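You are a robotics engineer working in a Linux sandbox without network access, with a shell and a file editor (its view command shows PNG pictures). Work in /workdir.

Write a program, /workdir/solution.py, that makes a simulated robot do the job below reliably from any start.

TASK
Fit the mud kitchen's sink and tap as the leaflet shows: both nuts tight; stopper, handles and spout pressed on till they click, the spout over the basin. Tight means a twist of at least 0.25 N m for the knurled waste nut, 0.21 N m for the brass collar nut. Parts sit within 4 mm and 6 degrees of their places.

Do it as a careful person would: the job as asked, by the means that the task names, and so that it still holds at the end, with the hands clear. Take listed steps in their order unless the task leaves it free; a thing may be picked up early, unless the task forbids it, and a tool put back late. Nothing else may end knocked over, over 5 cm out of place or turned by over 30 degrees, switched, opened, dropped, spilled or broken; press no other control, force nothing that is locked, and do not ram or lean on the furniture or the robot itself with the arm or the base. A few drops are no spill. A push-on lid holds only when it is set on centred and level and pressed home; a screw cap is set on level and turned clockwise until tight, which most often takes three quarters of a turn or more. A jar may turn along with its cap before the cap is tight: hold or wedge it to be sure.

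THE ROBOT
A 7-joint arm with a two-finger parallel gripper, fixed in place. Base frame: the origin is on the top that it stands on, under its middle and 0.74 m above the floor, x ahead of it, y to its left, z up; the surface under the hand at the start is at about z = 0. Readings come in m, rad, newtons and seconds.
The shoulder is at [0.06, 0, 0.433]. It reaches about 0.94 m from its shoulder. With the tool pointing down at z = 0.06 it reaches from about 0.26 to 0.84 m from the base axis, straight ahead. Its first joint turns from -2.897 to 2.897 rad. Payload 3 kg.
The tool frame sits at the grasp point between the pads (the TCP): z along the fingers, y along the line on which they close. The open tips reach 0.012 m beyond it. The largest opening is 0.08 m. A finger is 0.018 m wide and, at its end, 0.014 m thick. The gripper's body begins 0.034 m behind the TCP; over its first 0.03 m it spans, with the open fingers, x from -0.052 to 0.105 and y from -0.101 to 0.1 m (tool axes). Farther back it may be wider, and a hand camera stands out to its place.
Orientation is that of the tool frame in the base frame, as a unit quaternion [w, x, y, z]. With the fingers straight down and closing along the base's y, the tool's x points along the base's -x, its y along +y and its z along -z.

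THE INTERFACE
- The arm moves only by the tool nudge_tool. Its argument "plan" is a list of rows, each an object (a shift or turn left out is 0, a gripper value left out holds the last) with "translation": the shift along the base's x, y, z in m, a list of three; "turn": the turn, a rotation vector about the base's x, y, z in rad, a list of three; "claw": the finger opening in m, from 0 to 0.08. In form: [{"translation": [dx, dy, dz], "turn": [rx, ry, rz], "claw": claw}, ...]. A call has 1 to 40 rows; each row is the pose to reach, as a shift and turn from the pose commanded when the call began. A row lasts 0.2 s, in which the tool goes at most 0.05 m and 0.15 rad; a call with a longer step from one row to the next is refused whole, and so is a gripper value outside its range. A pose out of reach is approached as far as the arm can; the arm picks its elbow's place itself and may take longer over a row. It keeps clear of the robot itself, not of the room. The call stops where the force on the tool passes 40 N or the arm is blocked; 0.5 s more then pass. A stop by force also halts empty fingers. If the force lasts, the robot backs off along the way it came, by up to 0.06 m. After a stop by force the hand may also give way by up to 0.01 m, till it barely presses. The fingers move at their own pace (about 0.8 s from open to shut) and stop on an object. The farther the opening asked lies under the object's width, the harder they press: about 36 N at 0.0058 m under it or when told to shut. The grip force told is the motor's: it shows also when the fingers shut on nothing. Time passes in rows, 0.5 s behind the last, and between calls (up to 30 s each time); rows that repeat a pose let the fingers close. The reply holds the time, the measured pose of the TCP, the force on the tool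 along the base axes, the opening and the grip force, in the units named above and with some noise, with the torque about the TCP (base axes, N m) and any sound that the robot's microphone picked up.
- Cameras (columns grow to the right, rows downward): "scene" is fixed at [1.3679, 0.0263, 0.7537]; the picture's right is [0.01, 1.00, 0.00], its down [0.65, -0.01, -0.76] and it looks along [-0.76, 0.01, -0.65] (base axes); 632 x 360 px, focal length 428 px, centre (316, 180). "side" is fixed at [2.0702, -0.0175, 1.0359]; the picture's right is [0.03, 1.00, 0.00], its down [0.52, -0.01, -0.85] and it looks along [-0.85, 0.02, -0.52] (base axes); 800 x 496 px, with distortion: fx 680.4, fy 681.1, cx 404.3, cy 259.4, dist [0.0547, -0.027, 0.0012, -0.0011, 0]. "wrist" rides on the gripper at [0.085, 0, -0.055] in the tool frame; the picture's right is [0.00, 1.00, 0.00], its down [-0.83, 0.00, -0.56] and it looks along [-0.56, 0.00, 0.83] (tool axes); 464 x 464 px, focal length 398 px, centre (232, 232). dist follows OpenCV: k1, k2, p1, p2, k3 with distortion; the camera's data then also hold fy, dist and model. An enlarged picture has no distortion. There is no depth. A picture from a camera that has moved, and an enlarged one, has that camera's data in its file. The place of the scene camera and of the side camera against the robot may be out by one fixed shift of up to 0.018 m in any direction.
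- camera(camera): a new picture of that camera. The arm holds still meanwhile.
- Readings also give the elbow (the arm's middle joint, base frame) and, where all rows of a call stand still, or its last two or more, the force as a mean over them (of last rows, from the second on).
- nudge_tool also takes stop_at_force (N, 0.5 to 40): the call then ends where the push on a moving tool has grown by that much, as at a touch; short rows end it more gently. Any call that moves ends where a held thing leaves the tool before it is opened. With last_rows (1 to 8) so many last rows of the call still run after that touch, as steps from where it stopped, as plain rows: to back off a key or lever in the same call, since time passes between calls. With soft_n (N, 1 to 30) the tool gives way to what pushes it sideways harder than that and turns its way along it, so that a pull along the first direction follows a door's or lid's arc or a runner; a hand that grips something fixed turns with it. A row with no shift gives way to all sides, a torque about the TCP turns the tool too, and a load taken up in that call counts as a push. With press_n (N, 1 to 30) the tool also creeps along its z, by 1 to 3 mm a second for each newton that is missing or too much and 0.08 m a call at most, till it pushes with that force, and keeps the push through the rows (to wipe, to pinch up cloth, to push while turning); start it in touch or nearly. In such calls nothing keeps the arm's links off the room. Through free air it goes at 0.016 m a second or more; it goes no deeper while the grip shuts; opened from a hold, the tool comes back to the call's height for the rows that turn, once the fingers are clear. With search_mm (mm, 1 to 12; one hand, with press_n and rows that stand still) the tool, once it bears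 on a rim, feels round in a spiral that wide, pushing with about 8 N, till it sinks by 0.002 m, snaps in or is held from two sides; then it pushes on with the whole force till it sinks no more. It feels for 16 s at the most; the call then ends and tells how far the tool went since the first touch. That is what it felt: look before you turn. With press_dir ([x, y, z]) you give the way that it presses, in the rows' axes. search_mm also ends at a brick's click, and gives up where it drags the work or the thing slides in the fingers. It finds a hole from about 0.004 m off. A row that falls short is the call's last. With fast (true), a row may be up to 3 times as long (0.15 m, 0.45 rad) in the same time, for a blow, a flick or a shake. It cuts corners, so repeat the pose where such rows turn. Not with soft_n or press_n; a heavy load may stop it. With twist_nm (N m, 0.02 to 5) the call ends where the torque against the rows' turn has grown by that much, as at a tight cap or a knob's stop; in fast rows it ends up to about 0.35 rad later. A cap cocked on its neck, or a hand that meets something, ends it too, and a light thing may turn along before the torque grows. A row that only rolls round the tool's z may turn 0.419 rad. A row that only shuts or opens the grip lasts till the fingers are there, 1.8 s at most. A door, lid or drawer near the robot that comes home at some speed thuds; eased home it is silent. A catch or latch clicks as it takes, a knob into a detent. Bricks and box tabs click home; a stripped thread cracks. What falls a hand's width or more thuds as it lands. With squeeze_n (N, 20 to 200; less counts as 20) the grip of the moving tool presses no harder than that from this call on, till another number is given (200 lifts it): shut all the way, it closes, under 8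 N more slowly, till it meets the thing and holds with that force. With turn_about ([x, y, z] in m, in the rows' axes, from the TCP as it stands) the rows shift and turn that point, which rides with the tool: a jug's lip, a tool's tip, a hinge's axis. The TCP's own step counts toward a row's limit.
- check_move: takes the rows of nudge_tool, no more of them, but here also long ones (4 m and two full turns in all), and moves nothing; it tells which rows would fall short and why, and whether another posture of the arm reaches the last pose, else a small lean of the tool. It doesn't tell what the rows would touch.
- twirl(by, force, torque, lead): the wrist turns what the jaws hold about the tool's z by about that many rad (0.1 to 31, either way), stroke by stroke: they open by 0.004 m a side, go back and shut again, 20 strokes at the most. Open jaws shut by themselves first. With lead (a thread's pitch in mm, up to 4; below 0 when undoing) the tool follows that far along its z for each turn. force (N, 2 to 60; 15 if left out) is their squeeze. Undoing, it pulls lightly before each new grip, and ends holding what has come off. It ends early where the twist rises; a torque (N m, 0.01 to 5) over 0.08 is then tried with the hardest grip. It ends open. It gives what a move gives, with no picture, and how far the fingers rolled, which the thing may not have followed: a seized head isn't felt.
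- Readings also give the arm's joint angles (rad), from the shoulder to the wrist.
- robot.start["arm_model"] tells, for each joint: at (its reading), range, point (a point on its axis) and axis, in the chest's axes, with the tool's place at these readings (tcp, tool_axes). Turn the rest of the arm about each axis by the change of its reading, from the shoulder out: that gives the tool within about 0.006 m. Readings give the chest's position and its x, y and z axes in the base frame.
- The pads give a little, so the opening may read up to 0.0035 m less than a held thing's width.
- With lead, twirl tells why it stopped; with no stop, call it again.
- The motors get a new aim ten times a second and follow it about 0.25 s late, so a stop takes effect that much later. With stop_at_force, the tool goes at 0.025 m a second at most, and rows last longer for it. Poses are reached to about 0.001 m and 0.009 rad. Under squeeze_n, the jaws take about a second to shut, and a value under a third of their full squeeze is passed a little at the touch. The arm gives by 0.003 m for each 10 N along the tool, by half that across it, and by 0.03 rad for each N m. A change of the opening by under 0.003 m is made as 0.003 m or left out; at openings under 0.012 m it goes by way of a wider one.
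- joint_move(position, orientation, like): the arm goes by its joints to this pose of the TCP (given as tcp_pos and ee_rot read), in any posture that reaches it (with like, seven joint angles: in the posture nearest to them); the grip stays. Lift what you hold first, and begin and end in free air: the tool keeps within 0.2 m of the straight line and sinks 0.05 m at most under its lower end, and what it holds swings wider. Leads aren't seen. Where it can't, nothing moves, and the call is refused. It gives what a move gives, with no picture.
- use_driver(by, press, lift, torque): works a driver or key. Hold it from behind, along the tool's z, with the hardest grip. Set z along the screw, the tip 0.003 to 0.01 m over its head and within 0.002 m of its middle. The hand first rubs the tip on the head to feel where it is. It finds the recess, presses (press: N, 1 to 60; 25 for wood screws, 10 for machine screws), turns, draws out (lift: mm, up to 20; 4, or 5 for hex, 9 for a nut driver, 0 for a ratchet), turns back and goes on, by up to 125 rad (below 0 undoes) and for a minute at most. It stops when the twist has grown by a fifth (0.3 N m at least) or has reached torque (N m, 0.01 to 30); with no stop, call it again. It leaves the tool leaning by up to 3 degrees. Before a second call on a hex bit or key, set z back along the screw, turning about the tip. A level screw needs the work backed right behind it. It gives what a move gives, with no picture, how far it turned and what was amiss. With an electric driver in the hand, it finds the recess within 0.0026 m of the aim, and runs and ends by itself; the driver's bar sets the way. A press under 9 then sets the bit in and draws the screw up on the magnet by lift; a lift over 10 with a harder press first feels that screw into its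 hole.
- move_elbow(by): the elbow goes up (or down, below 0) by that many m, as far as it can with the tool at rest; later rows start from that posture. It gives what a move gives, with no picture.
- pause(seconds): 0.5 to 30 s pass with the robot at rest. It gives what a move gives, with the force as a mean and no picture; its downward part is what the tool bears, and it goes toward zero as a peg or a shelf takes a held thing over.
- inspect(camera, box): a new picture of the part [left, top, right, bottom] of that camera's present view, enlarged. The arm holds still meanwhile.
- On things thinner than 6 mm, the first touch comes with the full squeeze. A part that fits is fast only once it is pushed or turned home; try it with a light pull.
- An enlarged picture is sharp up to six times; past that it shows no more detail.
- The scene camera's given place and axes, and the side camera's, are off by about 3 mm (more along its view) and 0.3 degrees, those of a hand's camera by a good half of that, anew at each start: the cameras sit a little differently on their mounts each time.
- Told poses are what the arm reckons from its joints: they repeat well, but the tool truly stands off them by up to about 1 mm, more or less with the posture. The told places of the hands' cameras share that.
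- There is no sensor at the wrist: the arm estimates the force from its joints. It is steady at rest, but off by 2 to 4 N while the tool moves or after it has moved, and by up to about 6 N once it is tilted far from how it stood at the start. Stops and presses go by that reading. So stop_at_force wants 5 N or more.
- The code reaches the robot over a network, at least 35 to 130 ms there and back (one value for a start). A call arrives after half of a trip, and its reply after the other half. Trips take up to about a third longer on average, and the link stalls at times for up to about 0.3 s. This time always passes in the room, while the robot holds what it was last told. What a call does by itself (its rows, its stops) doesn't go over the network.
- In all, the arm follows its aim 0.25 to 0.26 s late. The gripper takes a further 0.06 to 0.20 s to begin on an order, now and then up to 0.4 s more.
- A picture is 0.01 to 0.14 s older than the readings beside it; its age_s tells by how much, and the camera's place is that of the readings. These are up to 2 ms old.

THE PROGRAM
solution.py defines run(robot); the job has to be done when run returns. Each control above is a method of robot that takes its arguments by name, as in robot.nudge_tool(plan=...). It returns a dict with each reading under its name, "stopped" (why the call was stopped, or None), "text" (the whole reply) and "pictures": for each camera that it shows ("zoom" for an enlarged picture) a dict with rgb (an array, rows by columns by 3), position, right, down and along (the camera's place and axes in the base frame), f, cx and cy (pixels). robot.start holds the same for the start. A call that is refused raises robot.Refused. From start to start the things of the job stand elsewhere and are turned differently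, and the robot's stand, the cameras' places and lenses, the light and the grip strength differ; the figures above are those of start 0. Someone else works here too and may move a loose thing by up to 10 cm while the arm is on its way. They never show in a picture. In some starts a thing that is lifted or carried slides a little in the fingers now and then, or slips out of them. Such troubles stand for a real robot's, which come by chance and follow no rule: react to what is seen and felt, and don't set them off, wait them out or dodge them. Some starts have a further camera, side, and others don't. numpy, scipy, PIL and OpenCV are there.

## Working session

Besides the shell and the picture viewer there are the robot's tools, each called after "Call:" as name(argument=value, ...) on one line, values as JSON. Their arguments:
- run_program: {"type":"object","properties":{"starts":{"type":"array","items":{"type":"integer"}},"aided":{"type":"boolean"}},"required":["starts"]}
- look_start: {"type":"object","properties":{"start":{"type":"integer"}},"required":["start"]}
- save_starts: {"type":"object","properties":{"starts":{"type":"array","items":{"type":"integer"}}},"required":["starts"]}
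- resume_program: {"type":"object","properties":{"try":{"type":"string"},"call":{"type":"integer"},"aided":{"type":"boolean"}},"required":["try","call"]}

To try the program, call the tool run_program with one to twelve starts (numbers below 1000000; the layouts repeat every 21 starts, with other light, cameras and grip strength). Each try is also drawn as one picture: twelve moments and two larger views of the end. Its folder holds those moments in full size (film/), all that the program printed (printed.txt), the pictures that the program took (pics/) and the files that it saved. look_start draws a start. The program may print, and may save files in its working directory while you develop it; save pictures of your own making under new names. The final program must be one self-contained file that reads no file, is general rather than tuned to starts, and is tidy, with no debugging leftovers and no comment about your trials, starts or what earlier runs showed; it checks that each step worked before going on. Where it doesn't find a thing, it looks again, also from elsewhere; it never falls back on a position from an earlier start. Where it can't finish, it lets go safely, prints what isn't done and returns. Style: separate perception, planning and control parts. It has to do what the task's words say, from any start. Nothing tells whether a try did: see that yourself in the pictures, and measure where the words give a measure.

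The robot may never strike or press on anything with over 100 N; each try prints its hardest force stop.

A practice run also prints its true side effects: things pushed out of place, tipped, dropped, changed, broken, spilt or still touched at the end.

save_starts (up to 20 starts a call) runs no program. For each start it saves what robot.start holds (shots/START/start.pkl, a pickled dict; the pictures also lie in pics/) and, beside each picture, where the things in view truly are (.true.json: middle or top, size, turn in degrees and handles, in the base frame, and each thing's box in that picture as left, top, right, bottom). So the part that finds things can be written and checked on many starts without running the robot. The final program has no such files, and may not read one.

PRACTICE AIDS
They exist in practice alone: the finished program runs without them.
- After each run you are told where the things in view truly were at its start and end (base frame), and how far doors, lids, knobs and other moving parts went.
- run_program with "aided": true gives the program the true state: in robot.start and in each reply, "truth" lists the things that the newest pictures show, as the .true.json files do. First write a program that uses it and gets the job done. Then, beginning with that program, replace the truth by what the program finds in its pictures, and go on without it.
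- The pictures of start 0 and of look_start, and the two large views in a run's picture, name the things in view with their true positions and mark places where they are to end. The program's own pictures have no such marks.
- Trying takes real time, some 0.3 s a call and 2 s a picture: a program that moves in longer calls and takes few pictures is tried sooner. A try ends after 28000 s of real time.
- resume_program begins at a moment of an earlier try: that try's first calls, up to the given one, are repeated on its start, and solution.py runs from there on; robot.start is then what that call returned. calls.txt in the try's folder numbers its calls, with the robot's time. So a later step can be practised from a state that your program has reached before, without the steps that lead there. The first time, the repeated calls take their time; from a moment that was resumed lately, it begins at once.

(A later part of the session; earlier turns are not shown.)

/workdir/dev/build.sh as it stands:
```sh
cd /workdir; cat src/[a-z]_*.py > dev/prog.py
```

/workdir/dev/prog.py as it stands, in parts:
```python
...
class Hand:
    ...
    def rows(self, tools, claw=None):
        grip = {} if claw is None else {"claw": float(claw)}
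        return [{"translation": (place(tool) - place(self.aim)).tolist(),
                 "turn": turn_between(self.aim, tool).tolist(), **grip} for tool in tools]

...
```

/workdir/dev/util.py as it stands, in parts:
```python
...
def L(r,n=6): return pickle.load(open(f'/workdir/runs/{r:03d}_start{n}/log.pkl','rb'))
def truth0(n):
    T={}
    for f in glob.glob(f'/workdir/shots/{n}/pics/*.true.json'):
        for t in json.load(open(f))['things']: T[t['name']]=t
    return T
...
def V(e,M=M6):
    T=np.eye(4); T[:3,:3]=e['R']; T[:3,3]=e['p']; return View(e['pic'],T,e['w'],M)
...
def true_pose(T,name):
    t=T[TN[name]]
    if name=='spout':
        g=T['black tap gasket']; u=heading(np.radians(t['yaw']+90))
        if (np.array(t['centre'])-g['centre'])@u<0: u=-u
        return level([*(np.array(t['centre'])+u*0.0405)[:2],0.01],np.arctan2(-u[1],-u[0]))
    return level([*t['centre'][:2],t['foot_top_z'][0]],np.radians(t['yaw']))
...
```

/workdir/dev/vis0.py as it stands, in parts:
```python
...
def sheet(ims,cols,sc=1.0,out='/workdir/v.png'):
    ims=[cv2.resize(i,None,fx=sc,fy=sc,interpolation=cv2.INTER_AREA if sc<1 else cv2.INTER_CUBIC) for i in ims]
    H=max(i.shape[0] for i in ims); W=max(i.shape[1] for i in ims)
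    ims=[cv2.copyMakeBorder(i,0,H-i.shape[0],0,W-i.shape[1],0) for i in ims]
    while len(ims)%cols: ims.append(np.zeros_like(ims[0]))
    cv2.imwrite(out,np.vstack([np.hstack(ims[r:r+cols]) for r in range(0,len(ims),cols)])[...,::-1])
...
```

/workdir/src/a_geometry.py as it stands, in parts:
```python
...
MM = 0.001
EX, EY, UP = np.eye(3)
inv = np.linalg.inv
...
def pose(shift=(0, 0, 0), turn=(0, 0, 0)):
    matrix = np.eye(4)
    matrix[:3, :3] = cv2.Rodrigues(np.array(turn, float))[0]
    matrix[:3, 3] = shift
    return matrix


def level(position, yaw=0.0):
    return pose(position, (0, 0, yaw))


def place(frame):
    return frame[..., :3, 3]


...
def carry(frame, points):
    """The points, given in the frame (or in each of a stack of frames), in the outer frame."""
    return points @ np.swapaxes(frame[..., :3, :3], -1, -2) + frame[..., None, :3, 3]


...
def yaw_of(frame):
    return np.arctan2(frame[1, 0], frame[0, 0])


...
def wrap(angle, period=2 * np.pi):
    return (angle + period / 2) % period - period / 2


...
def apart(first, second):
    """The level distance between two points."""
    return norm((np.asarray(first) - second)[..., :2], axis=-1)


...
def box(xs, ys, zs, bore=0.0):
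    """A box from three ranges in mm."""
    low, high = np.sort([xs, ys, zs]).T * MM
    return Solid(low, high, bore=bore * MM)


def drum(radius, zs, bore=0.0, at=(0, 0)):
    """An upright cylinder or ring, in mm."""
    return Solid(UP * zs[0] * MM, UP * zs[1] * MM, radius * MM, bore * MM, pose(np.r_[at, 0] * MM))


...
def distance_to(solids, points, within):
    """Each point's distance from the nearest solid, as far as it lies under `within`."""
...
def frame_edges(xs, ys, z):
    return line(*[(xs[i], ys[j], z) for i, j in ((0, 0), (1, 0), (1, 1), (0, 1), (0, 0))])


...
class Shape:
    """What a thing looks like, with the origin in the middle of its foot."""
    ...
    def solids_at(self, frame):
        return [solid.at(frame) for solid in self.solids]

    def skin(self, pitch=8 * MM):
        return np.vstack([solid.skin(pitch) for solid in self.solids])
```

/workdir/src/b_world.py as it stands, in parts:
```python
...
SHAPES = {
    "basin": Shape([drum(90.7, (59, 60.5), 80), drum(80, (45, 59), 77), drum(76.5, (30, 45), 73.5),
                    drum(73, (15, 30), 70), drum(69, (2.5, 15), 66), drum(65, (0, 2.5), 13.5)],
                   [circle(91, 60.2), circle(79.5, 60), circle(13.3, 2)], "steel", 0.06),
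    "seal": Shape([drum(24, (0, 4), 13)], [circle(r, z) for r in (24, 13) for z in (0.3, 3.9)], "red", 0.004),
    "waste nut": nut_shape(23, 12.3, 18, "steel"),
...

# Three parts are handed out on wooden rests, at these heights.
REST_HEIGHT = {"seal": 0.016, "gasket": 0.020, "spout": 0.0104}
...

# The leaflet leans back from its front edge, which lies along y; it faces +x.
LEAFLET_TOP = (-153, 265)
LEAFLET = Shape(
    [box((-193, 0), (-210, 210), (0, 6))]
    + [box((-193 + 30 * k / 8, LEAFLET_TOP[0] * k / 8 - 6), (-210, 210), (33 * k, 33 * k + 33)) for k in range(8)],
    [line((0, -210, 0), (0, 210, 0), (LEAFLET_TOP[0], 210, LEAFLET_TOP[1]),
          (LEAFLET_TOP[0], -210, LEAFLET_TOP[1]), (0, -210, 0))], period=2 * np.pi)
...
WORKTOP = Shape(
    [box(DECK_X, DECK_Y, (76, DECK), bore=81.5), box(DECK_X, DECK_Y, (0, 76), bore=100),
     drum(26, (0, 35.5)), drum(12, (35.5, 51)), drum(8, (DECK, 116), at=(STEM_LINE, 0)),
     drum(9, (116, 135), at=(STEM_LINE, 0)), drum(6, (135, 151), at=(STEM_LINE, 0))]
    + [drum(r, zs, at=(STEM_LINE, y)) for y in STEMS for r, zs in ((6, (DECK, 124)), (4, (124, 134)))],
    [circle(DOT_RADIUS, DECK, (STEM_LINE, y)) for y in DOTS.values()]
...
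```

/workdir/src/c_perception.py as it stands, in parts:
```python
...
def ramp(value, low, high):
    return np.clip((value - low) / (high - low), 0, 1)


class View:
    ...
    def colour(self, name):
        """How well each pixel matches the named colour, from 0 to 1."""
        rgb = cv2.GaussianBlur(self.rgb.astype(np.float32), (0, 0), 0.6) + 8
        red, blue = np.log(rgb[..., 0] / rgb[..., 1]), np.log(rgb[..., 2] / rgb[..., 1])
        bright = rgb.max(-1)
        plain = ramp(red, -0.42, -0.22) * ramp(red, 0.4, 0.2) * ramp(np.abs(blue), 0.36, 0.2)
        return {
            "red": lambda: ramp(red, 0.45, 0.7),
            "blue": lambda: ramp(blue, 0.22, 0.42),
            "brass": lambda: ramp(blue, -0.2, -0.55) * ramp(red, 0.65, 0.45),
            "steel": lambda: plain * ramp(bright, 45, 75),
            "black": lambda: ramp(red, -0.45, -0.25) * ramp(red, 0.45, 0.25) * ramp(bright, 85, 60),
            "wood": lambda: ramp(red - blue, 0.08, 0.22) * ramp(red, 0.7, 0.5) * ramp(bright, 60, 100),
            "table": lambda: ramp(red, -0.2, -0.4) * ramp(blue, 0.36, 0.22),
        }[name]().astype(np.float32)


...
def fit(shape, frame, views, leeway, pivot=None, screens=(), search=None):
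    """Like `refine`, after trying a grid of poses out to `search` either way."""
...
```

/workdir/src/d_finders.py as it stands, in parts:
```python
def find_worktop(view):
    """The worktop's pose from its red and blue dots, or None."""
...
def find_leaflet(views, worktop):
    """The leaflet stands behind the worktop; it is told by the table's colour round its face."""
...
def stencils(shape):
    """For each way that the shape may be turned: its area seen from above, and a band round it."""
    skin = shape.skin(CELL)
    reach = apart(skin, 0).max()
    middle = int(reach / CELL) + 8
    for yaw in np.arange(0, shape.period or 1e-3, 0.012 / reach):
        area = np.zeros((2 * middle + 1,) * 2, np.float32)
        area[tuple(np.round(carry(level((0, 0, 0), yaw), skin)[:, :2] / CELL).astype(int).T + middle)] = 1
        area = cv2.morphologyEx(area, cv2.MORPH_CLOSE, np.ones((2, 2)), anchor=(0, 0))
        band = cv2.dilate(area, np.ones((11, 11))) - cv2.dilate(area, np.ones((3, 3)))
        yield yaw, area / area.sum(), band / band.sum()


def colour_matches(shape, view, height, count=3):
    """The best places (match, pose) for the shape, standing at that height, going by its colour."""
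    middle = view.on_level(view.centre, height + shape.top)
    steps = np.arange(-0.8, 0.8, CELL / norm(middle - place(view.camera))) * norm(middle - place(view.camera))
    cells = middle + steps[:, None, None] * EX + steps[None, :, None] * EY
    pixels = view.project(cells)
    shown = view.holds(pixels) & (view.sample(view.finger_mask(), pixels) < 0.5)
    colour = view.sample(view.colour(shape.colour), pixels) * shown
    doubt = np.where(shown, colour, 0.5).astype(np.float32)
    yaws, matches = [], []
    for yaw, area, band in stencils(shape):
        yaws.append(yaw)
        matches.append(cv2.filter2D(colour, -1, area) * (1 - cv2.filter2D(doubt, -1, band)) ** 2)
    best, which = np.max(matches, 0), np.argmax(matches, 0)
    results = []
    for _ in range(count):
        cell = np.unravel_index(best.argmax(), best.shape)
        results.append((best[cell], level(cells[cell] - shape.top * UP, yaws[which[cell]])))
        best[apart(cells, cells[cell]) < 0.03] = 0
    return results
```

View /workdir/v.png

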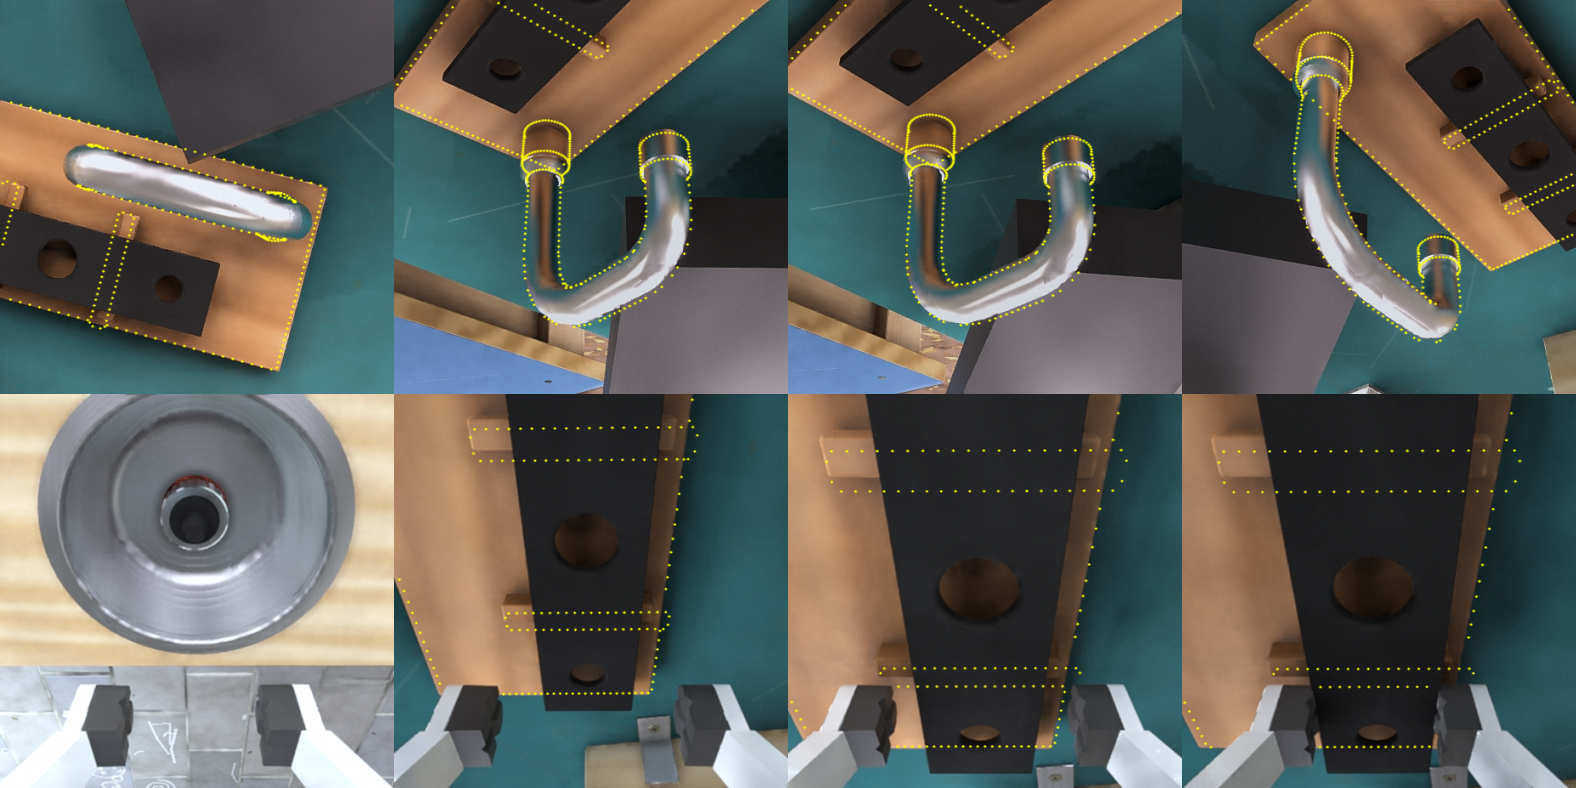

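```bash
cd /workdir; python - <<'E'
s=open('/workdir/src/b_world.py').read()
old=s[s.index('# Three parts are handed out'):s.index('# The leaflet leans back')]
s=s.replace(old,'''# The seal is handed out on a wooden rest, the gasket and the spout on a wooden board.
REST_HEIGHT = {"seal": 0.016, "gasket": 0.020}
SEAL_REST = [drum(50, (0, 8)), drum(30, (8, 16))]
BOARD = [box((-105, 105), (-50, 50), (0, 10))] + [box((x - 4, x + 4), (-7, 48), (10, 20)) for x in (-10, 50)]
SPOUT_ON_BOARD = pose((-0.081, -0.028, 0.0104), (0, 0.03, 0))
BOARD_WITH_SPOUT = Shape(
    BOARD + SHAPES["spout"].solids_at(SPOUT_ON_BOARD),
    [frame_edges((-105, 105), (-50, 50), 10)] + SHAPES["spout"].edges_at(SPOUT_ON_BOARD), "wood", 0.01, 2 * np.pi)

''')
open('/workdir/src/b_world.py','w').write(s)
s=open('/workdir/src/a_geometry.py').read()
s=s.replace('''    def skin(self, pitch=8 * MM):''','''    def edges_at(self, frame):
        return [np.c_[carry(frame, rows[:, :3]), rows[:, 3:6] @ frame[:3, :3].T, rows[:, 6]] for rows in self.edges]

    def skin(self, pitch=8 * MM):''')
open('/workdir/src/a_geometry.py','w').write(s)
s=open('/workdir/src/d_finders.py').read()
s=s.replace("np.arange(0, shape.period or 1e-3, 0.012 / reach)","np.arange(0, min(shape.period, np.pi) or 1e-3, 0.008 / reach)")
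s+='''

def find_part(shape, views, heights, screens, possible):
    """The likeliest pose for an upright part, and its merit from 0 to 1."""
    matches = [(match, frame, view) for view in views for height in heights
               for match, frame in colour_matches(shape, view, height) if match > 0.15 and possible(frame)]
    turn = 0.012 / apart(shape.skin(), 0).max() if shape.period else 0
    best = None, 0.0
    for match, frame, view in sorted(matches, key=lambda entry: -entry[0])[:5]:
        for yaw in (0, np.pi) if shape.period > np.pi else (0,):
            found, support = fit(shape, frame @ level((0, 0, 0), yaw), [view], (0.005, 0.005, 0, 0, 0, turn),
                                 screens=screens)
            if (merit := support * np.sqrt(match)) > best[1]:
                best = found, merit
    return best
'''
open('/workdir/src/d_finders.py','w').write(s)
E
sh dev/build.sh; cat > dev/p4.py <<'E'
from util import *
import time
for n in range(10):
    Vs=[V(e,M0) for e in L(27,n)][:6]; T=truth0(n)
    Ws=[find_worktop(v) for v in Vs]; W=[W for W in Ws if W is not None][0]
    F,s=find_leaflet(Vs,W); scr=WORKTOP.solids_at(W)+LEAFLET.solids_at(F)
    Vs=[v for v in Vs if abs((inv(W)@v.camera)[1,3])<0.6 and abs((inv(W)@v.camera)[0,3])<0.3]
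    def possible(f):
        p=place(inv(W)@f)
        return -0.45<p[0]<0.2 and abs(p[1])<0.6 and distance_to(scr,place(f)[None]+0.002*UP,0.01)[0]>0.009 and apart(p,0)>0.12
    out=[]; t=time.time()
    for name,sh in SHAPES.items():
        if name=='spout': sh=BOARD_WITH_SPOUT
        f,m=find_part(sh,Vs,[REST_HEIGHT.get(name,0)],scr,possible)
        if f is not None and name=='spout': f=f@SPOUT_ON_BOARD
        try: tp=true_pose(T,name)
        except KeyError: tp=None
        out.append('%s %.2f %s'%(name[:5],m,'-' if f is None else '?' if tp is None else '%.0f/%.0f'%(apart(place(f),place(tp))*1e3,np.degrees(wrap(yaw_of(f)-yaw_of(tp),sh.period)) if sh.period else 0)))
    print(n,len(Vs),'%.0fs'%(time.time()-t),' | '.join(out))
E
cd dev; python p4.py
```

```text
0 3 10s basin 0.79 1/0 | seal 0.90 1/0 | waste 0.32 735/0 | stopp 0.31 836/0 | gaske 0.70 1/-0 | bridg 0.93 2/-0 | colla 0.95 2/0 | red h 0.89 2/0 | blue  0.87 2/2 | spout 0.00 -
1 3 10s basin 0.68 4/0 | seal 0.83 1/0 | waste 0.85 2/0 | stopp 0.72 3/0 | gaske 0.32 53/-1 | bridg 0.67 5/0 | colla 0.87 2/0 | red h 0.79 2/-3 | blue  0.76 4/2 | spout 0.00 -
2 3 9s basin 0.68 6/0 | seal 0.88 6/0 | waste 0.91 5/0 | stopp 0.77 6/0 | gaske 0.52 5/-1 | bridg 0.86 5/-0 | colla 0.88 4/0 | red h 0.78 6/-1 | blue  0.89 5/-0 | spout 0.00 -
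3 2 7s basin 0.00 - | seal 0.77 2/0 | waste 0.30 543/0 | stopp 0.32 676/0 | gaske 0.61 2/0 | bridg 0.90 2/0 | colla 0.86 1/0 | red h 0.74 2/1 | blue  0.81 3/-1 | spout 0.00 -
4 3 10s basin 0.62 6/0 | seal 0.85 8/0 | waste 0.92 7/0 | stopp 0.75 7/0 | gaske 0.35 33/-3 | bridg 0.89 6/0 | colla 0.93 8/0 | red h 0.83 6/-1 | blue  0.87 7/-0 | spout 0.00 -
5 3 10s basin 0.71 2/0 | seal 0.82 1/0 | waste 0.30 733/0 | stopp 0.56 687/0 | gaske 0.63 3/0 | bridg 0.79 1/1 | colla 0.87 2/0 | red h 0.77 2/1 | blue  0.84 3/-0 | spout 0.00 -
6 3 10s basin 0.70 4/0 | seal 0.83 4/0 | waste 0.87 2/0 | stopp 0.72 3/0 | gaske 0.35 33/-0 | bridg 0.75 5/-0 | colla 0.88 4/0 | red h 0.79 4/0 | blue  0.81 2/1 | spout 0.00 -
7 3 9s basin 0.72 3/0 | seal 0.89 1/0 | waste 0.34 629/0 | stopp 0.48 742/0 | gaske 0.72 1/0 | bridg 0.88 0/-0 | colla 0.93 1/0 | red h 0.86 1/1 | blue  0.85 2/-0 | spout 0.00 -
8 3 9s basin 0.71 2/0 | seal 0.88 2/0 | waste 0.82 3/0 | stopp 0.79 4/0 | gaske 0.80 2/-0 | bridg 0.91 2/0 | colla 0.93 2/0 | red h 0.88 1/-0 | blue  0.84 1/-0 | spout 0.00 -
9 3 9s basin 0.72 4/0 | seal 0.85 3/0 | waste 0.88 3/0 | stopp 0.74 4/0 | gaske 0.31 36/-2 | bridg 0.83 3/1 | colla 0.86 3/0 | red h 0.81 4/-0 | blue  0.82 4/1 | spout 0.00 -
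```

```bash
cd /workdir; cat > dev/p5.py <<'E'
from util import *
ims=[]
for n,i in ((8,4),(8,5),(0,4),(5,4)):
    v=V(L(27,n)[i],M0); ims.append(v.rgb)
    print([(round(float(m),2),place(f)) for m,f in colour_matches(BOARD_WITH_SPOUT,v,0)])
for n,i in ((8,4),(8,5),(0,4),(5,4)):
    v=V(L(27,n)[i],M0); ims.append((np.dstack([v.colour('wood'),v.colour('table'),v.colour('black')])*255).astype(np.uint8))
sheet(ims,4,0.8)
E
cd dev; python p5.py
```

```text
[(0.38, array([0.38, 0.52, 0.  ])), (0.36, array([0.35, 0.51, 0.  ])), (0.33, array([0.35, 0.47, 0.  ]))]
[(0.48, array([-0.24,  0.48,  0.  ])), (0.47, array([-0.24,  0.45,  0.  ])), (0.41, array([-0.24,  0.42,  0.  ]))]
[(0.32, array([0.06, 0.56, 0.  ])), (0.31, array([0.1 , 0.59, 0.  ])), (0.27, array([0.12, 0.61, 0.  ]))]
[(0.39, array([0.06, 0.55, 0.  ])), (0.37, array([0.08, 0.58, 0.  ])), (0.35, array([0.1, 0.6, 0. ]))]
```

View /workdir/v.png

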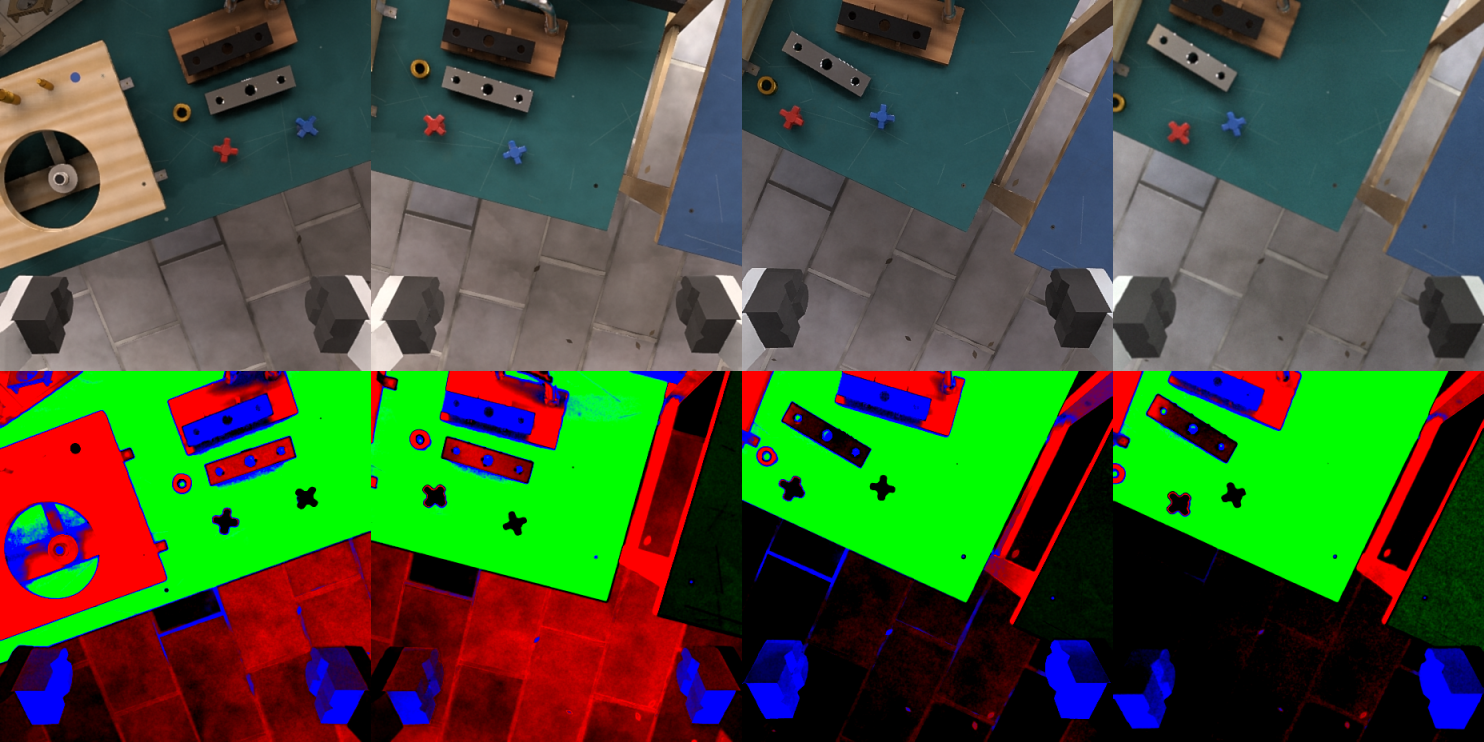

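```bash
cd /workdir; python - <<'E'
s=open('/workdir/src/c_perception.py').read()
s=s.replace('''            "wood": lambda: ramp(red - blue, 0.08, 0.22) * ramp(red, 0.7, 0.5) * ramp(bright, 60, 100),
''','''            "no table": lambda: 1 - self.colour("table"),
''')
open('/workdir/src/c_perception.py','w').write(s)
s=open('/workdir/src/b_world.py').read()
s=s.replace('''SHAPES["spout"].edges_at(SPOUT_ON_BOARD), "wood", 0.01, 2 * np.pi)''','''SHAPES["spout"].edges_at(SPOUT_ON_BOARD),
    "no table", 0.01, 2 * np.pi)''')
open('/workdir/src/b_world.py','w').write(s)
s=open('/workdir/src/d_finders.py').read()
s=s.replace("def colour_matches(shape, view, height, count=3):","def colour_matches(shape, view, height, possible, count=3):")
s=s.replace("best, which = np.max(matches, 0), np.argmax(matches, 0)","best, which = np.max(matches, 0) * possible(cells - shape.top * UP), np.argmax(matches, 0)")
s=s.replace("colour_matches(shape, view, height) if match > 0.15 and possible(frame)]","colour_matches(shape, view, height, possible) if match > 0.15]")
open('/workdir/src/d_finders.py','w').write(s)
s=open('/workdir/dev/p4.py').read()
a=s.index('    def possible'); b=s.index('    out=[]')
s=s[:a]+'''    def possible(P):
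        p=carry(inv(W),P)
        return (p[...,0]>-0.45)&(p[...,0]<0.2)&(abs(p[...,1])<0.6)&(distance_to(scr,P+0.002*UP,0.01)>0.009)&(apart(p,0)>0.12)
'''+s[b:]
s=s.replace("and abs((inv(W)@v.camera)[0,3])<0.3","and abs((inv(W)@v.camera)[0,3])<0.45")
open('/workdir/dev/p4.py','w').write(s)
E
sh dev/build.sh; cd dev; python p4.py
```

```text
0 4 17s basin 0.79 1/0 | seal 0.90 1/0 | waste 0.95 3/0 | stopp 0.83 2/0 | gaske 0.70 1/-0 | bridg 0.93 2/-0 | colla 0.95 2/0 | red h 0.89 2/0 | blue  0.87 2/2 | spout 0.62 3/1
1 3 15s basin 0.68 4/0 | seal 0.83 1/0 | waste 0.85 2/0 | stopp 0.72 3/0 | gaske 0.32 53/-1 | bridg 0.67 5/0 | colla 0.87 2/0 | red h 0.79 2/-3 | blue  0.76 4/2 | spout 0.21 304/-157
2 3 14s basin 0.68 6/0 | seal 0.88 6/0 | waste 0.91 5/0 | stopp 0.77 6/0 | gaske 0.52 5/-1 | bridg 0.86 5/-0 | colla 0.88 4/0 | red h 0.78 6/-1 | blue  0.89 5/-0 | spout 0.24 142/-0
3 3 14s basin 0.18 619/0 | seal 0.85 2/0 | waste 0.90 3/0 | stopp 0.77 3/0 | gaske 0.61 2/0 | bridg 0.90 2/0 | colla 0.86 1/0 | red h 0.74 2/1 | blue  0.81 3/-1 | spout 0.54 9/-2
4 3 15s basin 0.62 6/0 | seal 0.85 8/0 | waste 0.92 7/0 | stopp 0.75 7/0 | gaske 0.35 33/-3 | bridg 0.89 6/0 | colla 0.93 8/0 | red h 0.83 6/-1 | blue  0.87 7/-0 | spout 0.26 300/-171
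5 4 16s basin 0.71 2/0 | seal 0.83 2/0 | waste 0.86 1/0 | stopp 0.79 3/0 | gaske 0.63 3/0 | bridg 0.79 1/1 | colla 0.87 2/0 | red h 0.77 2/1 | blue  0.84 3/-0 | spout 0.51 3/4
6 3 13s basin 0.70 4/0 | seal 0.83 4/0 | waste 0.87 2/0 | stopp 0.72 3/0 | gaske 0.35 33/-0 | bridg 0.75 5/-0 | colla 0.88 4/0 | red h 0.79 4/0 | blue  0.81 2/1 | spout 0.23 193/175
7 4 16s basin 0.72 3/0 | seal 0.89 1/0 | waste 0.94 1/0 | stopp 0.76 1/0 | gaske 0.72 1/0 | bridg 0.88 0/-0 | colla 0.93 1/0 | red h 0.86 1/1 | blue  0.85 2/-0 | spout 0.55 1/4
8 4 16s basin 0.71 2/0 | seal 0.88 2/0 | waste 0.82 3/0 | stopp 0.83 1/0 | gaske 0.80 2/-0 | bridg 0.91 2/0 | colla 0.93 2/0 | red h 0.88 1/-0 | blue  0.84 1/-0 | spout 0.74 2/-0
9 3 13s basin 0.72 4/0 | seal 0.85 3/0 | waste 0.88 3/0 | stopp 0.74 4/0 | gaske 0.31 36/-2 | bridg 0.83 3/1 | colla 0.86 3/0 | red h 0.81 4/-0 | blue  0.82 4/1 | spout 0.21 680/-24
```

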